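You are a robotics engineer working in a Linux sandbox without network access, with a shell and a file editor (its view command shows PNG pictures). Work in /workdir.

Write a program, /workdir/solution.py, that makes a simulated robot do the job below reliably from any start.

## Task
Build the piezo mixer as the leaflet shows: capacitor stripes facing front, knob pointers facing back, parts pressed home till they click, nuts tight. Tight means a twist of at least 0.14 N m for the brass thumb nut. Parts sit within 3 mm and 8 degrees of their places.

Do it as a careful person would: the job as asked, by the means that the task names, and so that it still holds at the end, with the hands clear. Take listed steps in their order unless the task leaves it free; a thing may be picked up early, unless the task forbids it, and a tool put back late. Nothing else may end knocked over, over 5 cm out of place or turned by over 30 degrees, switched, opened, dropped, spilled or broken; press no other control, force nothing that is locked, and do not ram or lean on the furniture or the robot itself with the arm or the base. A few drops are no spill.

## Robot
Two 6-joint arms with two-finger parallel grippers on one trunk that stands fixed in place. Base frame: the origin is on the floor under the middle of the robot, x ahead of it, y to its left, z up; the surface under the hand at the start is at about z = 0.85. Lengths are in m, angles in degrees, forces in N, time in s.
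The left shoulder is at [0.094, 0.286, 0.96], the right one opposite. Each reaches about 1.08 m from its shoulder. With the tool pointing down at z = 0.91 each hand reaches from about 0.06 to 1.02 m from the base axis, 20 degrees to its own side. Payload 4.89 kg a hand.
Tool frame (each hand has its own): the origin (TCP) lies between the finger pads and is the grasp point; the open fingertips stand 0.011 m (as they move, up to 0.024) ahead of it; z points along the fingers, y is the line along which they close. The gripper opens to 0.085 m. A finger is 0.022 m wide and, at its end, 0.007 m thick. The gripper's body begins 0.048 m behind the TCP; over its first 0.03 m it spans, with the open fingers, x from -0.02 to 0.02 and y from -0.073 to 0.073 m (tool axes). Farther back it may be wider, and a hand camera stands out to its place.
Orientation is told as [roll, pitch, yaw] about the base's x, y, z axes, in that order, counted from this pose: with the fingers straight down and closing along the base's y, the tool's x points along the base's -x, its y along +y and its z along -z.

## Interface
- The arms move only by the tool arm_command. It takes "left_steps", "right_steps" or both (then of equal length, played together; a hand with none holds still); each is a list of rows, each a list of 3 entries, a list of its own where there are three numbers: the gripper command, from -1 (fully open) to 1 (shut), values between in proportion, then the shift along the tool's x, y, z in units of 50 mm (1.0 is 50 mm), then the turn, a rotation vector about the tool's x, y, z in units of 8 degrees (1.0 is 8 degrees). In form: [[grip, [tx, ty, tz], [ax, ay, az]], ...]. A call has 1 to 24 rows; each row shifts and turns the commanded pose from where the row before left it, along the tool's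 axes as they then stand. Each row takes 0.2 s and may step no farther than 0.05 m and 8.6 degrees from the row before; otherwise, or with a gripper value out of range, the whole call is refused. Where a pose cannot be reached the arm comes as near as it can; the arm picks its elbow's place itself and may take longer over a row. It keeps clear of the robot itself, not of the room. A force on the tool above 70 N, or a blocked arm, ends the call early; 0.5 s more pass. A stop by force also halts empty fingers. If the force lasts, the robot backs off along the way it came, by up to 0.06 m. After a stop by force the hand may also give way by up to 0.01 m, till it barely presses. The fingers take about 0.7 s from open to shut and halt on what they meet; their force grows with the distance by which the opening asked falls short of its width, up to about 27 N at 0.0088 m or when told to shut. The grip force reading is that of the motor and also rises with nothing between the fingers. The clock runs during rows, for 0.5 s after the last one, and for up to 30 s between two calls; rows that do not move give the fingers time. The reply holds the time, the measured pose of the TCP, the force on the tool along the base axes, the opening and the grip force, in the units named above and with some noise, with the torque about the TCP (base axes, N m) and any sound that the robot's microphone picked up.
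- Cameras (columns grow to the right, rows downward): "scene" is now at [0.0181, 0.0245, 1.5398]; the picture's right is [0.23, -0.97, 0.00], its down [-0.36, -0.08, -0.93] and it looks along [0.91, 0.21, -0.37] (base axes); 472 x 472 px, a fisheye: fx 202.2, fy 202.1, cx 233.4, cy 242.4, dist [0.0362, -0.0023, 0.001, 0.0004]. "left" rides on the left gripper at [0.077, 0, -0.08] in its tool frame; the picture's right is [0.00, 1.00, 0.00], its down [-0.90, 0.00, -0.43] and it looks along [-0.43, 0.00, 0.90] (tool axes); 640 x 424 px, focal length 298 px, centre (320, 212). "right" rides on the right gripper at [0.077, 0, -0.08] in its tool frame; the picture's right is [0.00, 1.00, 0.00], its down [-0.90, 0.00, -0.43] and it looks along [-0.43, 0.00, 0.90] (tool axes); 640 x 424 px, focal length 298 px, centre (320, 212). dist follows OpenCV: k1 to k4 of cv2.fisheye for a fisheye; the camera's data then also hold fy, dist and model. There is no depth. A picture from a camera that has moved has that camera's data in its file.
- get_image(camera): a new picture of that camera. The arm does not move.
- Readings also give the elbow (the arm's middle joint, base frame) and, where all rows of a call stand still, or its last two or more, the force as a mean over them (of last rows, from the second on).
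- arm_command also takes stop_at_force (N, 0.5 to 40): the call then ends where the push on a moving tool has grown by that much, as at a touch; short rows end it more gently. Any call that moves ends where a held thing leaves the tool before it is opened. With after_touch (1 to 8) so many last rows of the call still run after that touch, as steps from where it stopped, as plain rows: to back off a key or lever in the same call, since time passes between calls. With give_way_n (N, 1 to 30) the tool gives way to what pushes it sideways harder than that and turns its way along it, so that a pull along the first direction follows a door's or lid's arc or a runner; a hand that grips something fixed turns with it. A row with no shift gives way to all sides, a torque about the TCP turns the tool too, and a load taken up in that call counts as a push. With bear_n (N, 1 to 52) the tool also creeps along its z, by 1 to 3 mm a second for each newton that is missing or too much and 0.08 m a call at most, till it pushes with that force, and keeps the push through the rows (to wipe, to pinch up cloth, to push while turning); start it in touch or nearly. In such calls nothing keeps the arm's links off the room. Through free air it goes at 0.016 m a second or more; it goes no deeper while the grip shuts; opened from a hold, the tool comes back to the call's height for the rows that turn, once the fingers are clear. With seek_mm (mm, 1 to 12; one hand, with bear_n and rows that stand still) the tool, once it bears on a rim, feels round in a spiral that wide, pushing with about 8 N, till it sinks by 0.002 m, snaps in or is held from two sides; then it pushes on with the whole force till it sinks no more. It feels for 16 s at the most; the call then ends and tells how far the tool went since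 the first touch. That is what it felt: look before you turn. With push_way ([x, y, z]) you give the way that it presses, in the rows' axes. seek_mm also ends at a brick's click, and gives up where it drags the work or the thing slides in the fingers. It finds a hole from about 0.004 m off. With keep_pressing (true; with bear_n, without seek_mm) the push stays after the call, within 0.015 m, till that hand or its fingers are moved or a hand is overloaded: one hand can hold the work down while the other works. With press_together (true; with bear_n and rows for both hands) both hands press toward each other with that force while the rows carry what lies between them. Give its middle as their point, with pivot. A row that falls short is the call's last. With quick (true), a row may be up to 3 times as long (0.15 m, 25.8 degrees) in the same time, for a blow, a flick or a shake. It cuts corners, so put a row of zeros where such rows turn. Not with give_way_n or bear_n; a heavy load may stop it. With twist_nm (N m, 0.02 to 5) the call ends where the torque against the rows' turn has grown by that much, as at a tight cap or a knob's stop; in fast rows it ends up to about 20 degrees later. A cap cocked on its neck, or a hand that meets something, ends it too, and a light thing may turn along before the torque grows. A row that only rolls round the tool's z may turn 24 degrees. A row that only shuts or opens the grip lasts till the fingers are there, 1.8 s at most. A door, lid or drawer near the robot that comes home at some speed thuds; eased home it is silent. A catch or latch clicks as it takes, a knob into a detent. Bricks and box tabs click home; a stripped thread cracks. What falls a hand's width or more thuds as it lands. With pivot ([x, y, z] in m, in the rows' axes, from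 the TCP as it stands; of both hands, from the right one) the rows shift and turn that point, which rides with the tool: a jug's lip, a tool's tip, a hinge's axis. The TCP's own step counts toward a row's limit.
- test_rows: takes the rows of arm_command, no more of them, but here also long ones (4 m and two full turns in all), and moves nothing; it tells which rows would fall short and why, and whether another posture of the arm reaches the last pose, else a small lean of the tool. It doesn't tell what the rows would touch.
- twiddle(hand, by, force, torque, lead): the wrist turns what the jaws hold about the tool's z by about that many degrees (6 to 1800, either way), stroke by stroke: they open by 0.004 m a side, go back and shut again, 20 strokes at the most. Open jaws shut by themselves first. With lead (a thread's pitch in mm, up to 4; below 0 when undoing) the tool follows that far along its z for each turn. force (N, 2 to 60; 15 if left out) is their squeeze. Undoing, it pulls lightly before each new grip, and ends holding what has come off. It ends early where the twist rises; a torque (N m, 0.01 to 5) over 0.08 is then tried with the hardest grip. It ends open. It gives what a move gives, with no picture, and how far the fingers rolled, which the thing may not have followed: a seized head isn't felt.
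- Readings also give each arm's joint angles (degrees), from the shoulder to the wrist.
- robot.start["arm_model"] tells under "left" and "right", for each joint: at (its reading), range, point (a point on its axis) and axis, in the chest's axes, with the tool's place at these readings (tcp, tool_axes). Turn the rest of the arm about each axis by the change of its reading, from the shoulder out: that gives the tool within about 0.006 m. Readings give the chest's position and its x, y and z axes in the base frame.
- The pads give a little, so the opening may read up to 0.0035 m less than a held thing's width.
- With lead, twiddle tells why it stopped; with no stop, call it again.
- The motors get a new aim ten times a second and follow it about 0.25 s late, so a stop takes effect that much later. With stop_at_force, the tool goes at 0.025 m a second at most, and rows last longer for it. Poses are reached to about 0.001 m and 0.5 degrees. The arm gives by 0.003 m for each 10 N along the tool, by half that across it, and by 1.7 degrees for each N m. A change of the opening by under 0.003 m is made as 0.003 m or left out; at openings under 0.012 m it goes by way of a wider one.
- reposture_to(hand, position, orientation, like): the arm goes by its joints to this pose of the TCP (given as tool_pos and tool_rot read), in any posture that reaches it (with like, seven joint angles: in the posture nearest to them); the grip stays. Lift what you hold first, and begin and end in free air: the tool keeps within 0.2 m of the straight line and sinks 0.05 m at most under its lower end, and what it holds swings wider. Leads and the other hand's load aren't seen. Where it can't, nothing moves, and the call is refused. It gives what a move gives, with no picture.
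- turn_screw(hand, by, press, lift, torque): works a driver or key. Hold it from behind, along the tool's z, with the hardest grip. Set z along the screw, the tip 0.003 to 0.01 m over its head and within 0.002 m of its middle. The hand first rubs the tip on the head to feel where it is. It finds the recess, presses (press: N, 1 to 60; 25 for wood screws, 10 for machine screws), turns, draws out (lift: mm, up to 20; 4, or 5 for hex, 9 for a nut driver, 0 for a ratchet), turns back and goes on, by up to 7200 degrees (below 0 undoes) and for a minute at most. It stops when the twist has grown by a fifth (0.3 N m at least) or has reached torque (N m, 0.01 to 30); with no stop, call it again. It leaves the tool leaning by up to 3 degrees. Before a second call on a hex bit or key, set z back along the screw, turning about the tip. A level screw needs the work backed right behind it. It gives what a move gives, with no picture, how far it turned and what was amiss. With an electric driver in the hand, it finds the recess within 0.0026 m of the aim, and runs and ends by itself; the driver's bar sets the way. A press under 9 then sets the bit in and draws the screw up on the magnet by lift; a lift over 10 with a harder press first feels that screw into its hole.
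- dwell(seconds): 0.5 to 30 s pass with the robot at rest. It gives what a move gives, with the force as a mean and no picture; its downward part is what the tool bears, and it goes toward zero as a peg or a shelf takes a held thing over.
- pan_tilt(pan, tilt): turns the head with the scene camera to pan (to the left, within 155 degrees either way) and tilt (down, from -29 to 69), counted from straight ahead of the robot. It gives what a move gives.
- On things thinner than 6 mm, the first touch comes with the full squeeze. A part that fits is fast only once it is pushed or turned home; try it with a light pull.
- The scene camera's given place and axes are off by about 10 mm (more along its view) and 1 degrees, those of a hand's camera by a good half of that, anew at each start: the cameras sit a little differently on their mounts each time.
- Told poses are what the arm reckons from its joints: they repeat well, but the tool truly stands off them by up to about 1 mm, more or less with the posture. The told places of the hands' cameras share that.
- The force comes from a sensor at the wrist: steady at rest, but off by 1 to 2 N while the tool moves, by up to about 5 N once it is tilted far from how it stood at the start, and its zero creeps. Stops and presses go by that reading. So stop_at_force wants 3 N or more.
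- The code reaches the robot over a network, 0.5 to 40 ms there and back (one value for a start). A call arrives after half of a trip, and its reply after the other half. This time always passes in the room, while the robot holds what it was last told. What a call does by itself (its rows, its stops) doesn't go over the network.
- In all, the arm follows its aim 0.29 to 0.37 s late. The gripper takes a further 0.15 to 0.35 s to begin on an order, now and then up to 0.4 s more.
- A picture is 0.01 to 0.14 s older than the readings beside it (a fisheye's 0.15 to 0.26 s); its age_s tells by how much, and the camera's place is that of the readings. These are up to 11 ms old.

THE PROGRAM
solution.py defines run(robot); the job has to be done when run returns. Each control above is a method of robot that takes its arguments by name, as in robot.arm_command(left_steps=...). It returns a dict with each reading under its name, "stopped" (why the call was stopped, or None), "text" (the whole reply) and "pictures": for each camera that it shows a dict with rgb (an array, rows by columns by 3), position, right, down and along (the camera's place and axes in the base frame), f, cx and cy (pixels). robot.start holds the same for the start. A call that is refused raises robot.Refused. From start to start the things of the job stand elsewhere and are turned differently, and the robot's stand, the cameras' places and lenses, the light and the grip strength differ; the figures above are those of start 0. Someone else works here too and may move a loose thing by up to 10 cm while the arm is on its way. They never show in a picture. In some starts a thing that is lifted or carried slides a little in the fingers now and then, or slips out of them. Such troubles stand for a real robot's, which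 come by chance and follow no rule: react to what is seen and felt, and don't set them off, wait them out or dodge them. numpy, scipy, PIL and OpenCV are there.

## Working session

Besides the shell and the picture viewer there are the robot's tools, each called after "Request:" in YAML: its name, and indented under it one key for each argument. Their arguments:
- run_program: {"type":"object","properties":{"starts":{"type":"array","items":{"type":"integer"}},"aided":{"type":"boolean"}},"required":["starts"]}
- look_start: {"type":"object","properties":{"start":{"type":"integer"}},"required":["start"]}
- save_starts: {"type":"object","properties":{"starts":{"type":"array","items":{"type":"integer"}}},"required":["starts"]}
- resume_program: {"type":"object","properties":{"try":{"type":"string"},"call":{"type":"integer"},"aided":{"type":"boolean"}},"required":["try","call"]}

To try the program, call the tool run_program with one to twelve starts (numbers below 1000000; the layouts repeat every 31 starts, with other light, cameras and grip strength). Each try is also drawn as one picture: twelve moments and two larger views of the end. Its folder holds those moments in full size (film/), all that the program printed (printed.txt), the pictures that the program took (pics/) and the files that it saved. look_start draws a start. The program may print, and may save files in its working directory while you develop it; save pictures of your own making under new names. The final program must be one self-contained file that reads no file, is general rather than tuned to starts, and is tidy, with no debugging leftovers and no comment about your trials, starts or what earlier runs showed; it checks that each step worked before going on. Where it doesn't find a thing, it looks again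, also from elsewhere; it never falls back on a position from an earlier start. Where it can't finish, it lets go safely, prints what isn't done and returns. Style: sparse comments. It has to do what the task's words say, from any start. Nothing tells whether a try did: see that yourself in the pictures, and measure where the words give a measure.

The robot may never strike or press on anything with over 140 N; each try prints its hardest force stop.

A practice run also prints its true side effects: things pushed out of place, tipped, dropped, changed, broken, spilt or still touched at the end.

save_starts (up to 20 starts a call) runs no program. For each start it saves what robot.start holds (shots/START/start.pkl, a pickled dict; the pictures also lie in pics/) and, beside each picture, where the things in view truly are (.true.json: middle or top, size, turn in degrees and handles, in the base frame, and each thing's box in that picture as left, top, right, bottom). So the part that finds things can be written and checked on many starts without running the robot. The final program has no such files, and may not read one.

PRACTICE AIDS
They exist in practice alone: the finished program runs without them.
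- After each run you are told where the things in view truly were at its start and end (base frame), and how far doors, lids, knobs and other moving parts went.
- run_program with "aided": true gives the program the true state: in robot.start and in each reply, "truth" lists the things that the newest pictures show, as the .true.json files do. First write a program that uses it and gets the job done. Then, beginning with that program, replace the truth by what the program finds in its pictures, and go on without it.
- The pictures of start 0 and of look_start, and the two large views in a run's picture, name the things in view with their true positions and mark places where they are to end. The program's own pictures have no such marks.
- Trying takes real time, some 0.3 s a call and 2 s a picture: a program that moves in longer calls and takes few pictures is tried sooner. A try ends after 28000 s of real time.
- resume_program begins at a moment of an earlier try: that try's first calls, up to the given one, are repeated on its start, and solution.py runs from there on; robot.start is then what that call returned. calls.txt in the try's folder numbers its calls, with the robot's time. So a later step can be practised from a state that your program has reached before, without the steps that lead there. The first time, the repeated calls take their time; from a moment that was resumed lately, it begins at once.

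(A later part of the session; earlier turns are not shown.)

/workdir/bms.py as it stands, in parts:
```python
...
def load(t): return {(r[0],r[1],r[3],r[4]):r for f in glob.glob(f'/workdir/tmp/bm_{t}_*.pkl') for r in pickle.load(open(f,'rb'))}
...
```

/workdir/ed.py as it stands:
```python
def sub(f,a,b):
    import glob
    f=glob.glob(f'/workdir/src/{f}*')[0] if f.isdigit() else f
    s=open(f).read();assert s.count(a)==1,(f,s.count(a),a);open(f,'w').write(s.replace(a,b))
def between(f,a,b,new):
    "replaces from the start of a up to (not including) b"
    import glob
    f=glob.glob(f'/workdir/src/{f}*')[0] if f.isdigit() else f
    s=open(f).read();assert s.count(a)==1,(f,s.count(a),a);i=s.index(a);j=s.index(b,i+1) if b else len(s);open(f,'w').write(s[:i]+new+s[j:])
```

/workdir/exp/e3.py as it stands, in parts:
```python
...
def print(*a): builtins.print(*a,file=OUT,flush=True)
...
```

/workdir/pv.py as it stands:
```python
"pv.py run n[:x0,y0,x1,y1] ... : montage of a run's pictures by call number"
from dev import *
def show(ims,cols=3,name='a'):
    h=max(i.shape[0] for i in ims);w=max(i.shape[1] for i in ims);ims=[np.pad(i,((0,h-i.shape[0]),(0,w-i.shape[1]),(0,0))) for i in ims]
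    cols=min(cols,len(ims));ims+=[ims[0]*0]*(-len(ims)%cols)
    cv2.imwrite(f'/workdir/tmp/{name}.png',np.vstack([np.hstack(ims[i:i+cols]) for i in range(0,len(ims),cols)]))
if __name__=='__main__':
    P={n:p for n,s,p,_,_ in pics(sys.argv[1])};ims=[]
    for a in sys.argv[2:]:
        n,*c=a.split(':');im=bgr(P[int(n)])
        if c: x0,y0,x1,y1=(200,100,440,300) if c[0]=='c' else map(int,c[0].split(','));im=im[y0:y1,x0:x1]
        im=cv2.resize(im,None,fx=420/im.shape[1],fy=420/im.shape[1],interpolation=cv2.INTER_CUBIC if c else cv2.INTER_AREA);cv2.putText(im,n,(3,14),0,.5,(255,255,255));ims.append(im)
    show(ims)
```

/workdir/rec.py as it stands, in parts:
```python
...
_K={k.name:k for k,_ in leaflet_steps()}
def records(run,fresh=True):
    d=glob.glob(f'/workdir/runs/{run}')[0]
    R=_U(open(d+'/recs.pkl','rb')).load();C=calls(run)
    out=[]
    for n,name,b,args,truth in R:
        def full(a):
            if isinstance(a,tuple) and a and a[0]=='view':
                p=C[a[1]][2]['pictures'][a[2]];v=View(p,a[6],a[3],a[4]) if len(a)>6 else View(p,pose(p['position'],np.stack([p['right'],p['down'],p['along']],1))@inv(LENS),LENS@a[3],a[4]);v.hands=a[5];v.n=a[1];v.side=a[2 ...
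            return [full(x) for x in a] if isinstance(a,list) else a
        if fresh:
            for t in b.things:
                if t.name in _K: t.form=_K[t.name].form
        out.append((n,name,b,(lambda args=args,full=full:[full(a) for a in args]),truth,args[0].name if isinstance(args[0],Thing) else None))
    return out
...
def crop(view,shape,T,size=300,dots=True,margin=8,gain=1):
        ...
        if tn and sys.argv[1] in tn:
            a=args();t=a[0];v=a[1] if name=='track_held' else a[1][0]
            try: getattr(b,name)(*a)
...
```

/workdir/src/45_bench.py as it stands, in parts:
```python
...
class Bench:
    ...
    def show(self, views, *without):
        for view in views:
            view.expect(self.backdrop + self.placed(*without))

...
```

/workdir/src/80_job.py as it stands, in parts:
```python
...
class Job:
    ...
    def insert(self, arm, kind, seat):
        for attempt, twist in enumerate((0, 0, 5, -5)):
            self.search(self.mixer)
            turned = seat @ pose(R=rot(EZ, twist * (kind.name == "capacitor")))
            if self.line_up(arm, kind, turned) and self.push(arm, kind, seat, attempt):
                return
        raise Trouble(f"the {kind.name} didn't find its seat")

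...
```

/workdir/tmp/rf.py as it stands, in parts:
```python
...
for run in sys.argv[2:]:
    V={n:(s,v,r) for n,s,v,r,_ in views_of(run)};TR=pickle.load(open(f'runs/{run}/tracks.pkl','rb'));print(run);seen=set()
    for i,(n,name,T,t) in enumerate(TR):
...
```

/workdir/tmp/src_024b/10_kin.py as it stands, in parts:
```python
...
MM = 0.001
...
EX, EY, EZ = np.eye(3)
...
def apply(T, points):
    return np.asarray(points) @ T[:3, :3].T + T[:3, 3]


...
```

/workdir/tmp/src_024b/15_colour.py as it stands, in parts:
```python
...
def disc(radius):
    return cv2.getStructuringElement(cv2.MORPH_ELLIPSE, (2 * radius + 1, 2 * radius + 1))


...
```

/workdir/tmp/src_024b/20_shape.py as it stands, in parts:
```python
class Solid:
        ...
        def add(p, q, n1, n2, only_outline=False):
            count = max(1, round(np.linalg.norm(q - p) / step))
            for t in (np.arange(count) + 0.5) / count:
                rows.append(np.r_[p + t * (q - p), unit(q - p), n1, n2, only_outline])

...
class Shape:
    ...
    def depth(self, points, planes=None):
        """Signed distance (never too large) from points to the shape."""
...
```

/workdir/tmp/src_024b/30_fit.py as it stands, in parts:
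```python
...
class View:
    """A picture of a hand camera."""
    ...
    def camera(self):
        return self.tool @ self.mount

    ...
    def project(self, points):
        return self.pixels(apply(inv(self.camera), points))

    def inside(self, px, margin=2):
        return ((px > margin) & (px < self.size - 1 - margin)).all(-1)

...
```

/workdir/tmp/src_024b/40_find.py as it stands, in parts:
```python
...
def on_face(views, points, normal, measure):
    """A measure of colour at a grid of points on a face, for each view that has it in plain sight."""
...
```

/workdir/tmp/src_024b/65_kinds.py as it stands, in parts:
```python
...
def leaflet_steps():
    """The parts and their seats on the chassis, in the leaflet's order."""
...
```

```bash
cd /workdir; export OMP_NUM_THREADS=1 PYTHONPATH=/workdir:$PYTHONPATH; cp -r src tmp/src_025; cat > tmp/mo.py <<'E'
"collects module views with poses"
from rec import *
out=[]
for d in sorted(glob.glob('runs/02[0-5]_*')+glob.glob('runs/01[3-9]_*')):
    try: T=pickle.load(open(d+'/tracks.pkl','rb'))
    except Exception: continue
    T=[t for t in T if t[1]=='module']
    if not T or not glob.glob(d+'/recs.pkl'): continue
    try: R=records(d[5:])
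    except Exception as e: print(d,repr(e)[:60]);continue
    for n,name,b,args,truth,tn in R:
        ts=[t for t in T if t[0]==n]
        if not ts or not(tn=='module' or name=='find'): continue
        a=args();vs=[a[1]] if name=='track_held' else a[1] if name=='track' else a[0]
        th=next((t for t in b.things if t.name=='module'),None)
        for v in vs:
            P=ts[0][2]
            if not v.inside(v.project(P[:3,3]),20): continue
            try: b.show([v],th)
            except Exception as e: continue
            w=copy.copy(v)
            for k in list(vars(w)):
                if k not in('rgb','camera','f','centre','depth','n','size'): delattr(w,k)
            out.append((d[5:],n,name,w.rgb.astype('u1'),w.camera,w.f,w.centre,w.depth.astype('f2'),P,ts[0][3]['tilt']))
    print(d,len(out),flush=True)
    if len(out)>900: break
pickle.dump(out,open('tmp/mo.pkl','wb'))
E
grep -n "class View" -A32 src/30_fit.py; timeout 560 python tmp/mo.py | tail -4
```

```text
24:class View:
25-    """A picture of a hand camera."""
26-
27-    def __init__(self, picture, tool, mount, tint=None):
28-        self.tool, self.mount = tool, mount
29-        self.f, self.centre = picture["f"], np.array([picture["cx"], picture["cy"]]) - 0.5
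30-        self.rgb = np.asarray(picture["rgb"], np.float32)
31-        self.size = np.array(self.rgb.shape[1::-1])
32-        self.tint = mat_tint(self.rgb) if tint is None else tint
33-        self.code = colour_codes(self.rgb, self.tint)
34-        self.hands, self.known = [], []
35-        u, v = np.meshgrid(*((np.arange(0.5, n, 2) - c) / self.f for n, c in zip(self.size, self.centre)))
36-        self.rays = np.float32(np.dstack([u, v, 1 + 0 * u]))
37-
38-    @property
39-    def camera(self):
40-        return self.tool @ self.mount
41-
42-    def pixels(self, local):
43-        return local[..., :2] / np.maximum(local[..., 2:], 0.01) * self.f + self.centre
44-
45-    def project(self, points):
46-        return self.pixels(apply(inv(self.camera), points))
47-
48-    def inside(self, px, margin=2):
49-        return ((px > margin) & (px < self.size - 1 - margin)).all(-1)
50-
51-    def expect(self, known):
52-        """Draws known things into the view: they hide what lies behind them, and explain their own colours."""
53-        self.known = self.hands + known
54-        nearness = np.maximum(self.rays @ np.float32(self.camera[2, :3] / (TABLE - self.camera[2, 3])), 0.5)
55-        paint = np.full(nearness.shape, PAINT["mat"], np.uint8)
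56-        for shape, T in self.known:Traceback (most recent call last):
  File "/workdir/tmp/mo.py", line 24, in <module>
    out.append((d[5:],n,name,w.rgb.astype('u1'),w.camera,w.f,w.centre,w.depth.astype('f2'),P,ts[0][3]['tilt']))
                                                ^^^^^^^^
  File "/workdir/src/30_fit.py", line 40, in camera
    return self.tool @ self.mount
           ^^^^^^^^^
AttributeError: 'View' object has no attribute 'tool'
```

```bash
cd /workdir; export OMP_NUM_THREADS=1 PYTHONPATH=/workdir:$PYTHONPATH; python - <<'E'
from ed import *
sub('tmp/mo.py',"""            w=copy.copy(v)
            for k in list(vars(w)):
                if k not in('rgb','camera','f','centre','depth','n','size'): delattr(w,k)
""","            w=v\n")
sub('tmp/mo.py',">900",">500")
E
timeout 560 python tmp/mo.py | tail -4
```

```text
runs/020_start17 479
runs/020_start23 490
runs/020_start24 500
runs/020_start25 512
```

```bash
cd /workdir; export OMP_NUM_THREADS=1 PYTHONPATH=/workdir:$PYTHONPATH; cp tmp/mo.pkl tmp/mo1.pkl; sed -i "s#glob.glob('runs/02\[0-5\]_\*')+glob.glob('runs/01\[3-9\]_\*')#glob.glob('runs/02[1-5]_*')#" tmp/mo.py; timeout 560 python tmp/mo.py | tail -2; cat > tmp/mo2.py <<'E'
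from rec import *
def cases():
  for f in ('tmp/mo.pkl','tmp/mo1.pkl'):
    for run,n,name,rgb,cam,fo,c,depth,P,tilt in pickle.load(open(f,'rb')):
        v=View.__new__(View);v.tool,v.mount,v.f,v.centre,v.rgb,v.depth,v.n=cam,np.eye(4),fo,c,np.float32(rgb),np.float32(depth),n;v.size=np.array([640,424])
        yield run,n,name,v,P,tilt
def spots(view,T):
    "for the foot and the top: how much darker it is where pins would be than between them"
    grid=np.array([[(x+dx,y+dy,0) for dx in np.linspace(-2,2,7) for dy in np.linspace(-2,2,7)] for x,y in ((9,9),(9,-9),(-9,9),(-9,-9),(9,0),(-9,0),(0,9),(0,-9))])*MM
    r=[]
    for end,h in ((1,17),(-1,-0.5)):
        for s in on_face([view],apply(T,grid+h*MM*EZ),end*T[:3,2],lambda v:np.log(v.rgb[...,0]+20)):
            c=np.ptp(s,axis=1);r.append((end,np.median(c[:4]),np.median(c[4:])))
    return r
if __name__=='__main__':
    R=[];ims=[];sh=_K['module'].form.shape if 0 else leaflet_steps()[3][0].form.shape
    for run,n,name,v,P,tilt in cases():
        d=np.linalg.norm(v.camera[:3,3]-P[:3,3]);est=np.degrees(np.arccos(P[2,2]))
        for end,a,b in spots(v,P): R.append((run,n,name,round(d,2),round(est),tilt,end,round(float(a),2),round(float(b),2),crop(v,sh,P,160,False)))
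    plain=[r for r in R if r[5]<30]
    x=np.array([r[7]-r[8] for r in plain]);print(len(plain),np.percentile(x,(50,90,99,100)))
    for r in R:
        if r[5]>=30 or r[7]-r[8]>0.08: print(r[:-1]);ims.append(r[-1])
    show(ims[:45]+[r[-1] for r in plain[::len(plain)//9]][:9],9)
E
python tmp/mo2.py
```

```text
runs/025_start19 493
runs/025_start2 504
846 [0.01 0.13 0.28 0.33]
('021_start32', 87, 'track_held', np.float64(0.13), 0, 0, 1, 0.3, 0.16)
('021_start32', 90, 'track_held', np.float64(0.13), 0, 1, 1, 0.45, 0.25)
('021_start32', 92, 'track_held', np.float64(0.13), 0, 0, 1, 0.42, 0.21)
('021_start35', 111, 'track_held', np.float64(0.13), 0, 0, 1, 0.23, 0.14)
('021_start35', 114, 'track_held', np.float64(0.13), 0, 0, 1, 0.49, 0.24)
('021_start35', 116, 'track_held', np.float64(0.13), 0, 0, 1, 0.46, 0.24)
('021_start39', 104, 'track_held', np.float64(0.13), 0, 0, 1, 0.18, 0.08)
('021_start39', 107, 'track_held', np.float64(0.13), 0, 1, 1, 0.21, 0.08)
('021_start39', 109, 'track_held', np.float64(0.13), 0, 0, 1, 0.23, 0.09)
('021_start41', 13, 'find', np.float64(0.55), 0, 0, 1, 0.22, 0.07)
('021_start41', 104, 'track_held', np.float64(0.13), 0, 0, 1, 0.33, 0.18)
('021_start41', 107, 'track_held', np.float64(0.13), 0, 1, 1, 0.26, 0.18)
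('021_start41', 109, 'track_held', np.float64(0.13), 0, 0, 1, 0.27, 0.17)
('021_start43', 13, 'find', np.float64(0.74), 0, 0, 1, 0.19, 0.07)
('021_start43', 13, 'find', np.float64(0.6), 0, 0, 1, 0.19, 0.1)
('021_start43', 188, 'track_held', np.float64(0.13), 0, 0, 1, 0.21, 0.1)
('021_start43', 191, 'track_held', np.float64(0.13), 0, 1, 1, 0.2, 0.1)
('021_start43', 193, 'track_held', np.float64(0.13), 0, 0, 1, 0.21, 0.1)
('021_start44', 13, 'find', np.float64(0.66), 0, 0, 1, 0.25, 0.12)
('021_start44', 103, 'track_held', np.float64(0.13), 0, 0, 1, 0.38, 0.15)
('021_start45', 13, 'find', np.float64(0.43), 0, 0, 1, 0.15, 0.03)
('021_start45', 316, 'track_held', np.float64(0.13), 0, 0, 1, 0.21, 0.1)
('021_start54', 86, 'track_held', np.float64(0.13), 0, 1, 1, 0.23, 0.12)
('021_start58', 13, 'find', np.float64(0.59), 0, 0, 1, 0.16, 0.05)
('021_start58', 87, 'track_held', np.float64(0.13), 0, 0, 1, 0.25, 0.13)
('021_start58', 90, 'track_held', np.float64(0.13), 0, 0, 1, 0.31, 0.17)
('021_start58', 92, 'track_held', np.float64(0.13), 0, 0, 1, 0.29, 0.16)
('021_start59', 124, 'track_held', np.float64(0.13), 0, 0, 1, 0.46, 0.2)
('021_start59', 127, 'track_held', np.float64(0.13), 0, 0, 1, 0.2, 0.12)
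('021_start59', 129, 'track_held', np.float64(0.13), 0, 0, 1, 0.23, 0.12)
('022_start63', 86, 'track_held', np.float64(0.15), 0, 0, 1, 0.29, 0.18)
('022_start63', 89, 'track_held', np.float64(0.15), 0, 1, 1, 0.38, 0.2)
('022_start63', 91, 'track_held', np.float64(0.15), 0, 1, 1, 0.34, 0.21)
('022_start66', 13, 'find', np.float64(0.58), 0, 0, 1, 0.19, 0.05)
('022_start66', 90, 'track_held', np.float64(0.13), 0, 0, 1, 0.39, 0.22)
('022_start66', 96, 'find', np.float64(0.26), 51, 0, 1, 0.3, 0.01)
('022_start66', 96, 'find', np.float64(0.26), 51, 0, 1, 0.3, 0.01)
('022_start70', 148, 'track_held', np.float64(0.13), 0, 0, 1, 0.24, 0.13)
('022_start70', 151, 'track_held', np.float64(0.13), 0, 0, 1, 0.25, 0.13)
('022_start70', 153, 'track_held', np.float64(0.13), 0, 0, 1, 0.24, 0.12)
('022_start72', 103, 'track_held', np.float64(0.13), 0, 0, 1, 0.32, 0.18)
('022_start72', 106, 'track_held', np.float64(0.13), 0, 1, 1, 0.23, 0.14)
('022_start72', 108, 'track_held', np.float64(0.13), 0, 0, 1, 0.25, 0.14)
('022_start74', 122, 'track_held', np.float64(0.12), 0, 0, 1, 0.25, 0.12)
('022_start74', 125, 'track_held', np.float64(0.12), 0, 1, 1, 0.29, 0.13)
('022_start76', 126, 'track_held', np.float64(0.14), 0, 0, 1, 0.3, 0.17)
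('022_start76', 129, 'track_held', np.float64(0.14), 0, 0, 1, 0.23, 0.14)
('022_start76', 131, 'track_held', np.float64(0.14), 0, 0, 1, 0.2, 0.11)
('022_start79', 123, 'track_held', np.float64(0.12), 0, 1, 1, 0.63, 0.31)
('022_start79', 125, 'track_held', np.float64(0.12), 0, 0, 1, 0.54, 0.29)
('022_start85', 13, 'find', np.float64(0.69), 0, 0, 1, 0.37, 0.07)
('022_start85', 88, 'track_held', np.float64(0.12), 0, 0, 1, 0.22, 0.11)
('022_start85', 91, 'track_held', np.float64(0.12), 0, 0, 1, 0.32, 0.23)
('022_start85', 93, 'track_held', np.float64(0.12), 0, 0, 1, 0.3, 0.21)
('022_start89', 85, 'track_held', np.float64(0.13), 0, 0, 1, 0.23, 0.15)
('022_start89', 88, 'track_held', np.float64(0.13), 0, 0, 1, 0.31, 0.14)
('022_start89', 90, 'track_held', np.float64(0.13), 0, 1, 1, 0.3, 0.17)
('022_start90', 136, 'track_held', np.float64(0.14), 0, 0, 1, 0.22, 0.1)
('022_start90', 138, 'track_held', np.float64(0.14), 0, 0, 1, 0.25, 0.11)
('024_start12', 13, 'find', np.float64(0.6), 0, 0, 1, 0.17, 0.08)
('024_start16', 217, 'track_held', np.float64(0.13), 0, 0, 1, 0.42, 0.19)
('024_start16', 220, 'track_held', np.float64(0.13), 0, 0, 1, 0.31, 0.12)
('024_start16', 222, 'track_held', np.float64(0.13), 0, 0, 1, 0.31, 0.12)
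('024_start16', 243, 'track_held', np.float64(0.13), 1, 0, 1, 0.28, 0.13)
('024_start16', 246, 'track_held', np.float64(0.13), 0, 1, 1, 0.27, 0.15)
('024_start16', 248, 'track_held', np.float64(0.13), 0, 1, 1, 0.29, 0.14)
('024_start20', 13, 'find', np.float64(0.55), 0, 0, 1, 0.14, 0.03)
('024_start3', 282, 'track_held', np.float64(0.14), 0, 0, 1, 0.2, 0.12)
('024_start3', 288, 'find', np.float64(0.26), 129, 132, -1, 0.62, 0.06)
('024_start3', 288, 'find', np.float64(0.26), 129, 132, -1, 0.62, 0.06)
('024_start3', 293, 'find', np.float64(0.17), 50, 132, 1, 0.84, 0.04)
('024_start3', 296, 'find', np.float64(0.19), 51, 132, 1, 0.73, 0.33)
('024_start3', 296, 'track', np.float64(0.19), 51, 132, 1, 0.73, 0.33)
('024_start3', 298, 'find', np.float64(0.15), 50, 132, 1, 0.88, 0.41)
('024_start3', 298, 'track', np.float64(0.15), 50, 132, 1, 0.88, 0.41)
('024_start3', 302, 'track_held', np.float64(0.12), 50, 132, 1, 1.22, 0.59)
('024_start3', 305, 'track_held', np.float64(0.12), 0, 178, 1, 0.7, 0.41)
('024_start3', 311, 'find', np.float64(0.17), 180, 178, -1, 0.36, 0.03)
('024_start3', 316, 'find', np.float64(0.16), 180, 178, -1, 0.35, 0.02)
('024_start3', 316, 'find', np.float64(0.16), 180, 178, -1, 0.42, 0.03)
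('024_start3', 320, 'find', np.float64(0.22), 180, 178, -1, 0.56, 0.04)
('024_start3', 320, 'track', np.float64(0.22), 180, 178, -1, 0.56, 0.04)
('024_start3', 322, 'find', np.float64(0.16), 180, 178, -1, 0.56, 0.05)
('024_start3', 322, 'track', np.float64(0.16), 180, 178, -1, 0.56, 0.05)
('024_start3', 326, 'track_held', np.float64(0.13), 180, 180, -1, 0.85, 0.12)
('024_start3', 329, 'track_held', np.float64(0.13), 90, 90, -1, 0.77, 0.2)
('024_start3', 335, 'find', np.float64(0.18), 90, 90, -1, 0.32, 0.14)
('024_start3', 341, 'find', np.float64(0.18), 90, 90, -1, 0.5, 0.22)
('024_start3', 341, 'find', np.float64(0.17), 90, 90, 1, 0.15, 0.09)
('024_start5', 13, 'find', np.float64(0.57), 0, 0, 1, 0.15, 0.02)
('024_start8', 204, 'track_held', np.float64(0.13), 0, 0, 1, 0.27, 0.14)
('024_start8', 206, 'track_held', np.float64(0.13), 0, 1, 1, 0.33, 0.15)
('024_start8', 228, 'track_held', np.float64(0.12), 90, 89, -1, 0.28, 0.22)
('024_start8', 234, 'find', np.float64(0.17), 90, 90, 1, 0.15, 0.11)
('024_start8', 241, 'find', np.float64(0.18), 90, 90, -1, 0.34, 0.25)
('024_start8', 241, 'find', np.float64(0.18), 90, 90, 1, 0.15, 0.11)
('024_start8', 274, 'track_held', np.float64(0.13), 0, 0, 1, 0.32, 0.15)
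('024_start8', 277, 'track_held', np.float64(0.13), 0, 0, 1, 0.3, 0.11)
('024_start8', 279, 'track_held', np.float64(0.13), 0, 0, 1, 0.29, 0.15)
('025_start13', 13, 'find', np.float64(0.63), 0, 0, 1, 0.41, 0.09)
('025_start15', 13, 'find', np.float64(0.51), 0, 0, 1, 0.14, 0.02)
('025_start15', 341, 'track_held', np.float64(0.13), 0, 0, 1, 0.19, 0.1)
('025_start15', 346, 'find', np.float64(0.37), 0, 180, 1, 0.29, 0.03)
('025_start15', 346, 'find', np.float64(0.37), 0, 180, 1, 0.29, 0.03)
('025_start15', 348, 'find', np.float64(0.21), 0, 180, 1, 0.24, 0.03)
('025_start15', 348, 'track', np.float64(0.21), 0, 180, 1, 0.24, 0.03)
('025_start15', 350, 'find', np.float64(0.16), 0, 180, 1, 0.28, 0.07)
('025_start15', 350, 'track', np.float64(0.16), 0, 180, 1, 0.28, 0.07)
('025_start15', 354, 'track_held', np.float64(0.13), 0, 180, 1, 0.63, 0.27)
('025_start15', 357, 'track_held', np.float64(0.14), 0, 176, 1, 0.43, 0.16)
('025_start15', 363, 'find', np.float64(0.29), 0, 163, 1, 0.19, 0.04)
('025_start15', 363, 'find', np.float64(0.29), 0, 163, 1, 0.19, 0.04)
('025_start15', 368, 'find', np.float64(0.16), 162, 163, -1, 0.23, 0.04)
('025_start15', 368, 'find', np.float64(0.16), 162, 163, -1, 0.36, 0.19)
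('025_start15', 370, 'find', np.float64(0.17), 164, 163, -1, 0.27, 0.12)
('025_start15', 370, 'track', np.float64(0.17), 164, 163, -1, 0.27, 0.12)
('025_start15', 372, 'find', np.float64(0.15), 164, 163, -1, 0.29, 0.17)
('025_start15', 372, 'track', np.float64(0.15), 164, 163, -1, 0.29, 0.17)
('025_start15', 382, 'find', np.float64(0.19), 2, 180, 1, 0.26, 0.04)
('025_start15', 382, 'find', np.float64(0.19), 2, 180, 1, 0.32, 0.05)
('025_start15', 385, 'find', np.float64(0.2), 1, 180, 1, 0.27, 0.06)
('025_start15', 385, 'track', np.float64(0.2), 1, 180, 1, 0.27, 0.06)
('025_start15', 387, 'find', np.float64(0.17), 1, 180, 1, 0.3, 0.06)
('025_start15', 387, 'track', np.float64(0.17), 1, 180, 1, 0.3, 0.06)
('025_start15', 391, 'track_held', np.float64(0.14), 1, 180, 1, 0.35, 0.19)
('025_start15', 394, 'track_held', np.float64(0.14), 0, 179, 1, 0.41, 0.13)
('025_start15', 396, 'track_held', np.float64(0.14), 0, 179, 1, 0.39, 0.13)
('025_start15', 402, 'track_held', np.float64(0.14), 0, 180, 1, 0.39, 0.13)
('025_start19', 13, 'find', np.float64(0.63), 0, 0, 1, 0.16, 0.05)
('025_start2', 13, 'find', np.float64(0.51), 0, 0, 1, 0.13, 0.04)
('025_start2', 139, 'track_held', np.float64(0.14), 0, 0, 1, 0.4, 0.24)
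('025_start2', 142, 'track_held', np.float64(0.14), 0, 1, 1, 0.34, 0.22)
('025_start2', 144, 'track_held', np.float64(0.14), 0, 0, 1, 0.32, 0.23)
('013_start0', 13, 'find', np.float64(0.56), 0, 0, 1, 0.27, 0.12)
('013_start0', 128, 'track_held', np.float64(0.14), 0, 0, 1, 0.32, 0.15)
('013_start0', 131, 'track_held', np.float64(0.14), 0, 1, 1, 0.26, 0.16)
('013_start0', 133, 'track_held', np.float64(0.14), 0, 1, 1, 0.25, 0.15)
('013_start1', 87, 'track_held', np.float64(0.14), 0, 0, 1, 0.43, 0.28)
('013_start1', 89, 'track_held', np.float64(0.14), 0, 0, 1, 0.39, 0.25)
('013_start3', 168, 'track_held', np.float64(0.14), 0, 1, 1, 0.22, 0.11)
('013_start3', 170, 'track_held', np.float64(0.14), 0, 1, 1, 0.22, 0.1)
('013_start4', 86, 'track_held', np.float64(0.14), 0, 0, 1, 0.27, 0.17)
('013_start4', 89, 'track_held', np.float64(0.14), 0, 0, 1, 0.45, 0.18)
('013_start4', 91, 'track_held', np.float64(0.14), 0, 1, 1, 0.41, 0.18)
('014_start11', 92, 'track_held', np.float64(0.13), 8, 7, 1, 0.28, 0.2)
('014_start11', 95, 'track_held', np.float64(0.13), 0, 1, 1, 0.32, 0.2)
('014_start11', 97, 'track_held', np.float64(0.13), 0, 1, 1, 0.29, 0.19)
('014_start12', 109, 'track_held', np.float64(0.13), 0, 0, 1, 0.26, 0.14)
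('014_start12', 111, 'track_held', np.float64(0.13), 0, 0, 1, 0.28, 0.15)
('014_start7', 13, 'find', np.float64(0.58), 0, 0, 1, 0.23, 0.03)
('014_start9', 13, 'find', np.float64(0.64), 0, 0, 1, 0.56, 0.23)
('014_start9', 130, 'track_held', np.float64(0.14), 0, 0, 1, 0.35, 0.17)
('014_start9', 133, 'track_held', np.float64(0.14), 0, 0, 1, 0.32, 0.12)
('014_start9', 135, 'track_held', np.float64(0.14), 0, 0, 1, 0.34, 0.14)
('015_start2', 13, 'find', np.float64(0.51), 0, 0, 1, 0.13, 0.04)
('015_start2', 267, 'track_held', np.float64(0.14), 0, 0, 1, 0.41, 0.2)
('015_start2', 270, 'track_held', np.float64(0.14), 0, 0, 1, 0.36, 0.2)
('015_start2', 272, 'track_held', np.float64(0.14), 0, 3, 1, 0.33, 0.22)
('015_start7', 13, 'find', np.float64(0.58), 0, 0, 1, 0.16, 0.04)
('016_start13', 13, 'find', np.float64(0.63), 0, 0, 1, 0.41, 0.09)
('016_start13', 106, 'track_held', np.float64(0.12), 0, 0, 1, 0.36, 0.15)
('016_start13', 140, 'track_held', np.float64(0.12), 0, 10, 1, 0.3, 0.19)
('016_start13', 149, 'find', np.float64(0.4), 0, 180, 1, 0.46, 0.17)
('016_start13', 149, 'find', np.float64(0.4), 0, 180, 1, 0.46, 0.17)
('016_start13', 151, 'find', np.float64(0.2), 0, 180, 1, 0.31, 0.01)
('016_start13', 151, 'track', np.float64(0.2), 0, 180, 1, 0.31, 0.01)
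('016_start13', 153, 'find', np.float64(0.2), 0, 180, 1, 0.39, 0.03)
('016_start13', 153, 'track', np.float64(0.2), 0, 180, 1, 0.39, 0.03)
('016_start13', 155, 'find', np.float64(0.15), 0, 180, 1, 0.39, 0.07)
('016_start13', 155, 'track', np.float64(0.15), 0, 180, 1, 0.39, 0.07)
('016_start13', 159, 'track_held', np.float64(0.13), 0, 180, 1, 1.07, 0.32)
('016_start13', 171, 'find', np.float64(0.17), 90, 90, 1, 0.13, 0.2)
('016_start13', 174, 'find', np.float64(0.19), 90, 90, 1, 0.22, 0.21)
('016_start13', 174, 'track', np.float64(0.19), 90, 90, 1, 0.22, 0.21)
('016_start13', 176, 'find', np.float64(0.15), 90, 90, 1, 0.15, 0.16)
('016_start13', 176, 'track', np.float64(0.15), 90, 90, 1, 0.15, 0.16)
('016_start13', 198, 'track_held', np.float64(0.12), 0, 0, 1, 0.48, 0.27)
('016_start13', 200, 'track_held', np.float64(0.13), 0, 0, 1, 0.46, 0.28)
('017_start10', 101, 'track_held', np.float64(0.13), 0, 0, 1, 0.27, 0.13)
('017_start10', 106, 'track_held', np.float64(0.13), 0, 0, 1, 0.21, 0.12)
('017_start13', 13, 'find', np.float64(0.63), 0, 0, 1, 0.19, 0.07)
('017_start13', 13, 'find', np.float64(0.63), 0, 0, 1, 0.41, 0.1)
('017_start13', 100, 'track_held', np.float64(0.12), 0, 0, 1, 0.37, 0.14)
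('017_start14', 461, 'track_held', np.float64(0.13), 0, 0, 1, 0.28, 0.17)
('017_start14', 464, 'track_held', np.float64(0.13), 0, 0, 1, 0.2, 0.12)
('017_start14', 466, 'track_held', np.float64(0.13), 0, 0, 1, 0.2, 0.12)
('017_start2', 13, 'find', np.float64(0.51), 0, 0, 1, 0.2, 0.04)
('017_start5', 13, 'find', np.float64(0.57), 0, 0, 1, 0.14, 0.02)
('017_start5', 113, 'track_held', np.float64(0.14), 0, 0, 1, 0.2, 0.09)
('017_start5', 116, 'track_held', np.float64(0.14), 0, 0, 1, 0.23, 0.14)
('017_start6', 93, 'track_held', np.float64(0.13), 2, 2, 1, 0.32, 0.21)
('017_start7', 13, 'find', np.float64(0.58), 0, 0, 1, 0.2, 0.05)
('017_start7', 117, 'track_held', np.float64(0.15), 0, 0, 1, 0.28, 0.13)
('017_start8', 200, 'track_held', np.float64(0.13), 0, 0, 1, 0.31, 0.12)
('017_start8', 202, 'track_held', np.float64(0.13), 0, 0, 1, 0.31, 0.14)
('018_start13', 13, 'find', np.float64(0.63), 0, 0, 1, 0.36, 0.08)
('018_start13', 13, 'find', np.float64(0.56), 0, 0, 1, 0.18, 0.06)
('018_start13', 307, 'track_held', np.float64(0.13), 0, 0, 1, 0.39, 0.2)
('018_start13', 310, 'track_held', np.float64(0.13), 0, 0, 1, 0.38, 0.25)
('018_start13', 312, 'track_held', np.float64(0.13), 0, 0, 1, 0.34, 0.25)
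('018_start13', 383, 'find', np.float64(0.17), 90, 90, 1, 1.32, 0.7)
('018_start13', 386, 'find', np.float64(0.16), 90, 90, 1, 1.47, 0.12)
('018_start13', 386, 'track', np.float64(0.16), 90, 90, 1, 1.47, 0.12)
('018_start13', 388, 'find', np.float64(0.14), 90, 90, 1, 1.41, 0.12)
('018_start13', 388, 'track', np.float64(0.14), 90, 90, 1, 1.41, 0.12)
('018_start13', 395, 'track_held', np.float64(0.13), 0, 180, 1, 0.83, 0.12)
('018_start13', 401, 'find', np.float64(0.21), 180, 179, -1, 0.38, 0.06)
('018_start13', 406, 'find', np.float64(0.16), 180, 179, -1, 1.02, 0.06)
('018_start13', 406, 'find', np.float64(0.16), 180, 179, -1, 0.36, 0.03)
('018_start13', 409, 'find', np.float64(0.21), 180, 179, -1, 0.51, 0.02)
('018_start13', 409, 'track', np.float64(0.21), 180, 179, -1, 0.51, 0.02)
('018_start13', 411, 'find', np.float64(0.15), 180, 179, -1, 0.51, 0.05)
('018_start13', 411, 'track', np.float64(0.15), 180, 179, -1, 0.51, 0.05)
('018_start13', 415, 'track_held', np.float64(0.12), 180, 180, -1, 0.87, 0.14)
('018_start13', 418, 'track_held', np.float64(0.12), 90, 90, -1, 1.14, 0.26)
('018_start13', 424, 'find', np.float64(0.17), 0, 90, 1, 0.2, 0.04)
('018_start13', 426, 'find', np.float64(0.2), 0, 90, 1, 0.74, 0.43)
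('018_start13', 426, 'track', np.float64(0.2), 0, 90, 1, 0.74, 0.43)
('018_start13', 428, 'find', np.float64(0.15), 0, 90, 1, 0.1, 0.05)
('018_start13', 428, 'track', np.float64(0.15), 0, 90, 1, 0.1, 0.05)
('018_start13', 440, 'find', np.float64(0.16), 90, 90, -1, 0.43, 0.28)
('018_start13', 466, 'track_held', np.float64(0.13), 0, 0, 1, 0.25, 0.12)
('018_start13', 469, 'track_held', np.float64(0.13), 0, 0, 1, 0.5, 0.27)
('018_start13', 471, 'track_held', np.float64(0.13), 0, 0, 1, 0.49, 0.27)
('018_start5', 13, 'find', np.float64(0.57), 0, 0, 1, 0.14, 0.02)
('019_start0', 13, 'find', np.float64(0.56), 0, 0, 1, 0.34, 0.06)
('019_start0', 106, 'track_held', np.float64(0.14), 0, 0, 1, 0.33, 0.15)
('019_start0', 109, 'track_held', np.float64(0.14), 0, 1, 1, 0.26, 0.14)
('019_start0', 111, 'track_held', np.float64(0.14), 0, 0, 1, 0.26, 0.15)
('019_start14', 146, 'track_held', np.float64(0.13), 0, 1, 1, 0.24, 0.12)
('019_start14', 148, 'track_held', np.float64(0.13), 0, 0, 1, 0.25, 0.14)
('019_start15', 13, 'find', np.float64(0.51), 0, 0, 1, 0.12, 0.02)
('019_start15', 86, 'track_held', np.float64(0.14), 0, 0, 1, 0.26, 0.14)
('019_start15', 89, 'track_held', np.float64(0.14), 0, 0, 1, 0.24, 0.12)
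('019_start15', 91, 'track_held', np.float64(0.14), 0, 0, 1, 0.24, 0.15)
('019_start16', 121, 'track_held', np.float64(0.13), 0, 0, 1, 0.41, 0.18)
('019_start16', 124, 'track_held', np.float64(0.13), 0, 0, 1, 0.31, 0.11)
('019_start16', 126, 'track_held', np.float64(0.13), 0, 0, 1, 0.32, 0.12)
('019_start17', 13, 'find', np.float64(0.69), 0, 0, 1, 0.16, 0.07)
('019_start18', 13, 'find', np.float64(0.5), 0, 0, 1, 0.24, 0.13)
('019_start18', 13, 'find', np.float64(0.43), 0, 0, 1, 0.13, 0.03)
('019_start18', 94, 'track_held', np.float64(0.13), 0, 0, 1, 0.3, 0.13)
('019_start18', 97, 'track_held', np.float64(0.13), 0, 0, 1, 0.26, 0.13)
('019_start18', 99, 'track_held', np.float64(0.13), 0, 0, 1, 0.27, 0.11)
('019_start19', 13, 'find', np.float64(0.64), 0, 0, 1, 0.23, 0.05)
('019_start19', 13, 'find', np.float64(0.63), 0, 0, 1, 0.2, 0.04)
('019_start19', 215, 'track_held', np.float64(0.12), 0, 1, 1, 0.21, 0.12)
('019_start19', 217, 'track_held', np.float64(0.12), 0, 0, 1, 0.23, 0.11)
('019_start2', 13, 'find', np.float64(0.51), 0, 0, 1, 0.17, 0.04)
('019_start2', 127, 'track_held', np.float64(0.14), 0, 0, 1, 0.37, 0.23)
('019_start2', 130, 'track_held', np.float64(0.14), 0, 0, 1, 0.33, 0.21)
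('019_start2', 132, 'track_held', np.float64(0.14), 0, 0, 1, 0.32, 0.23)
('019_start20', 13, 'find', np.float64(0.55), 0, 0, 1, 0.14, 0.02)
('019_start20', 114, 'track_held', np.float64(0.13), 0, 0, 1, 0.35, 0.13)
('019_start21', 86, 'track_held', np.float64(0.13), 0, 0, 1, 0.23, 0.14)
('019_start21', 89, 'track_held', np.float64(0.13), 0, 0, 1, 0.22, 0.11)
('019_start21', 91, 'track_held', np.float64(0.13), 0, 0, 1, 0.24, 0.1)
('019_start5', 13, 'find', np.float64(0.57), 0, 0, 1, 0.13, 0.02)
('019_start5', 108, 'track_held', np.float64(0.13), 0, 0, 1, 0.23, 0.09)
('019_start5', 113, 'track_held', np.float64(0.13), 0, 0, 1, 0.22, 0.13)
('020_start17', 13, 'find', np.float64(0.69), 0, 0, 1, 0.15, 0.06)
('020_start17', 134, 'track_held', np.float64(0.13), 0, 1, 1, 0.48, 0.28)
('020_start17', 136, 'track_held', np.float64(0.13), 0, 0, 1, 0.48, 0.29)
('020_start23', 13, 'find', np.float64(0.69), 0, 0, 1, 0.27, 0.12)
('020_start23', 13, 'find', np.float64(0.62), 0, 0, 1, 0.17, 0.07)
('020_start23', 140, 'track_held', np.float64(0.13), 0, 2, 1, 0.28, 0.16)
('020_start23', 142, 'track_held', np.float64(0.13), 0, 2, 1, 0.3, 0.19)
('020_start24', 84, 'track_held', np.float64(0.12), 0, 0, 1, 0.37, 0.2)
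('020_start24', 87, 'track_held', np.float64(0.12), 0, 1, 1, 0.21, 0.11)
('020_start24', 89, 'track_held', np.float64(0.12), 0, 0, 1, 0.25, 0.11)
('020_start25', 13, 'find', np.float64(0.6), 0, 0, 1, 0.15, 0.04)
('020_start25', 104, 'track_held', np.float64(0.13), 0, 0, 1, 0.27, 0.1)
('020_start25', 107, 'track_held', np.float64(0.13), 0, 0, 1, 0.37, 0.28)
('020_start25', 109, 'track_held', np.float64(0.13), 0, 0, 1, 0.38, 0.28)
```

View /workdir/tmp/a.png

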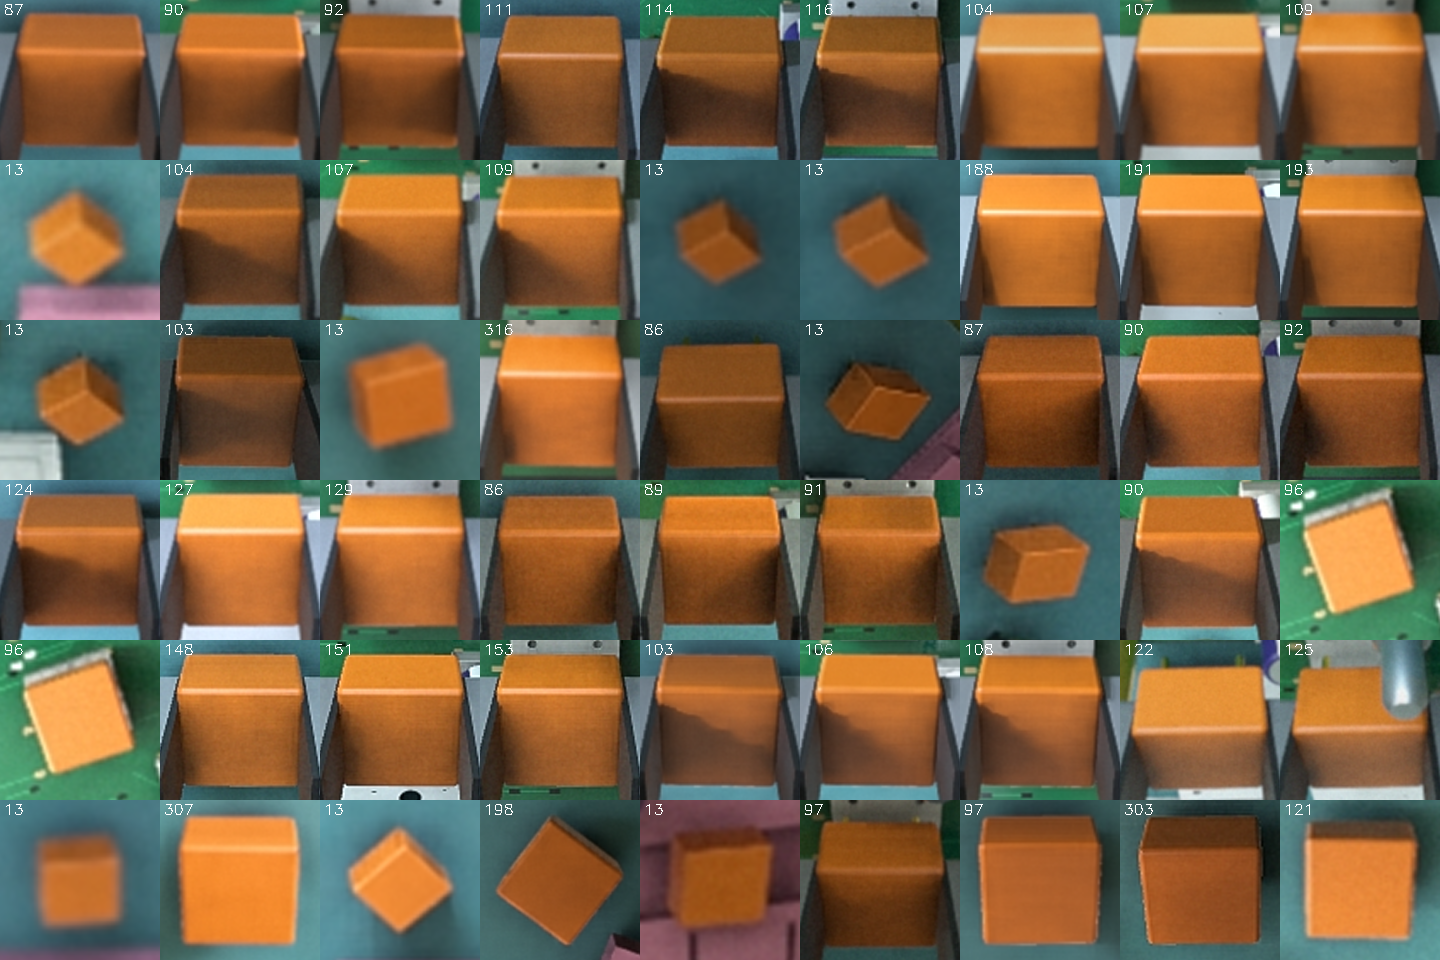

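```bash
cd /workdir; export OMP_NUM_THREADS=1 PYTHONPATH=/workdir:$PYTHONPATH; cat > tmp/mo3.py <<'E'
import sys; sys.path.insert(0,'/workdir/tmp')
from mo2 import *
def specks(v):
    return cv2.morphologyEx(np.log(v.rgb[...,0]+20),cv2.MORPH_BLACKHAT,disc(3))
def spots(view,T):
    grid=np.array([[(x+dx,y+dy,0) for dx in range(-2,3) for dy in range(-2,3)] for x in (-9,0,9) for y in (-9,0,9)])*MM
    r=[]
    for end,h in ((1,16.5),(-1,0)):
        for s in on_face([view],apply(T,grid+h*MM*EZ),end*T[:3,2],specks):
            c=s.max(1);r.append((end,np.median(c[[0,2,6,8]]),np.median(c[[1,3,4,5,7]])))
    return r
R=[];seen=set()
for run,n,name,v,P,tilt in cases():
    if (run,n,name=='track_held',v.camera[0,3]) in seen: continue
    seen.add((run,n,name=='track_held',v.camera[0,3]))
    d=np.linalg.norm(v.camera[:3,3]-P[:3,3]);est=np.degrees(np.arccos(P[2,2]))
    for end,a,b in spots(v,P): R.append((run,n,name=='track_held',d,est,tilt,end,a,b))
for held in (False,True):
  for far in (False,True):
    S=[r for r in R if r[2]==held and (r[3]>0.32)==far]
    pl=np.array([r[7]-r[8] for r in S if r[5]<30 and r[4]<30]);pins=np.sort([r[7]-r[8] for r in S if r[5]>150])
    if len(pl): print('held',held,'far',far,len(pl),np.percentile(pl,(50,90,99,100)).round(3),'pins',pins.round(2))
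print([(r[0][:3]+r[0][9:],r[1],r[6],round(float(r[7]),2),round(float(r[8]),2)) for r in R if 60<r[5]<150 and not r[2]])
E
python tmp/mo3.py
```

```text
held False far False 193 [0.   0.01 0.01 0.03] pins [0.1  0.15 0.16 0.16 0.17 0.17 0.18 0.2  0.21 0.21 0.23 0.24 0.26 0.26 0.28 0.28 0.31 0.32 0.33 0.33 0.38 0.48 0.51 0.71]
held False far True 256 [-0.    0.01  0.02  0.03] pins [0.15 0.35]
held True far False 205 [-0.    0.01  0.02  0.04] pins [0.03 0.04 0.04 0.05 0.05 0.16 0.29 0.3  0.33 0.41 0.46]
[('0243', 288, -1, 0.25, 0.01), ('0243', 293, 1, 0.57, 0.01), ('0243', 296, 1, 0.27, 0.01), ('0243', 298, 1, 0.31, 0.07), ('0243', 335, -1, 0.16, 0.06), ('0243', 341, -1, 0.22, 0.04), ('0243', 341, 1, 0.02, 0.04), ('0248', 234, 1, 0.04, 0.05), ('0248', 241, -1, 0.18, 0.03), ('0248', 241, 1, 0.03, 0.02), ('01613', 171, 1, 0.05, 0.03), ('01613', 174, 1, 0.05, 0.03), ('01613', 176, 1, 0.06, 0.03), ('01813', 383, 1, 0.77, 0.16), ('01813', 386, 1, 0.56, 0.05), ('01813', 388, 1, 0.37, 0.05), ('01813', 424, 1, 0.11, 0.02), ('01813', 426, 1, 0.31, 0.02), ('01813', 428, 1, 0.03, 0.03), ('01813', 440, -1, 0.22, 0.05)]
```

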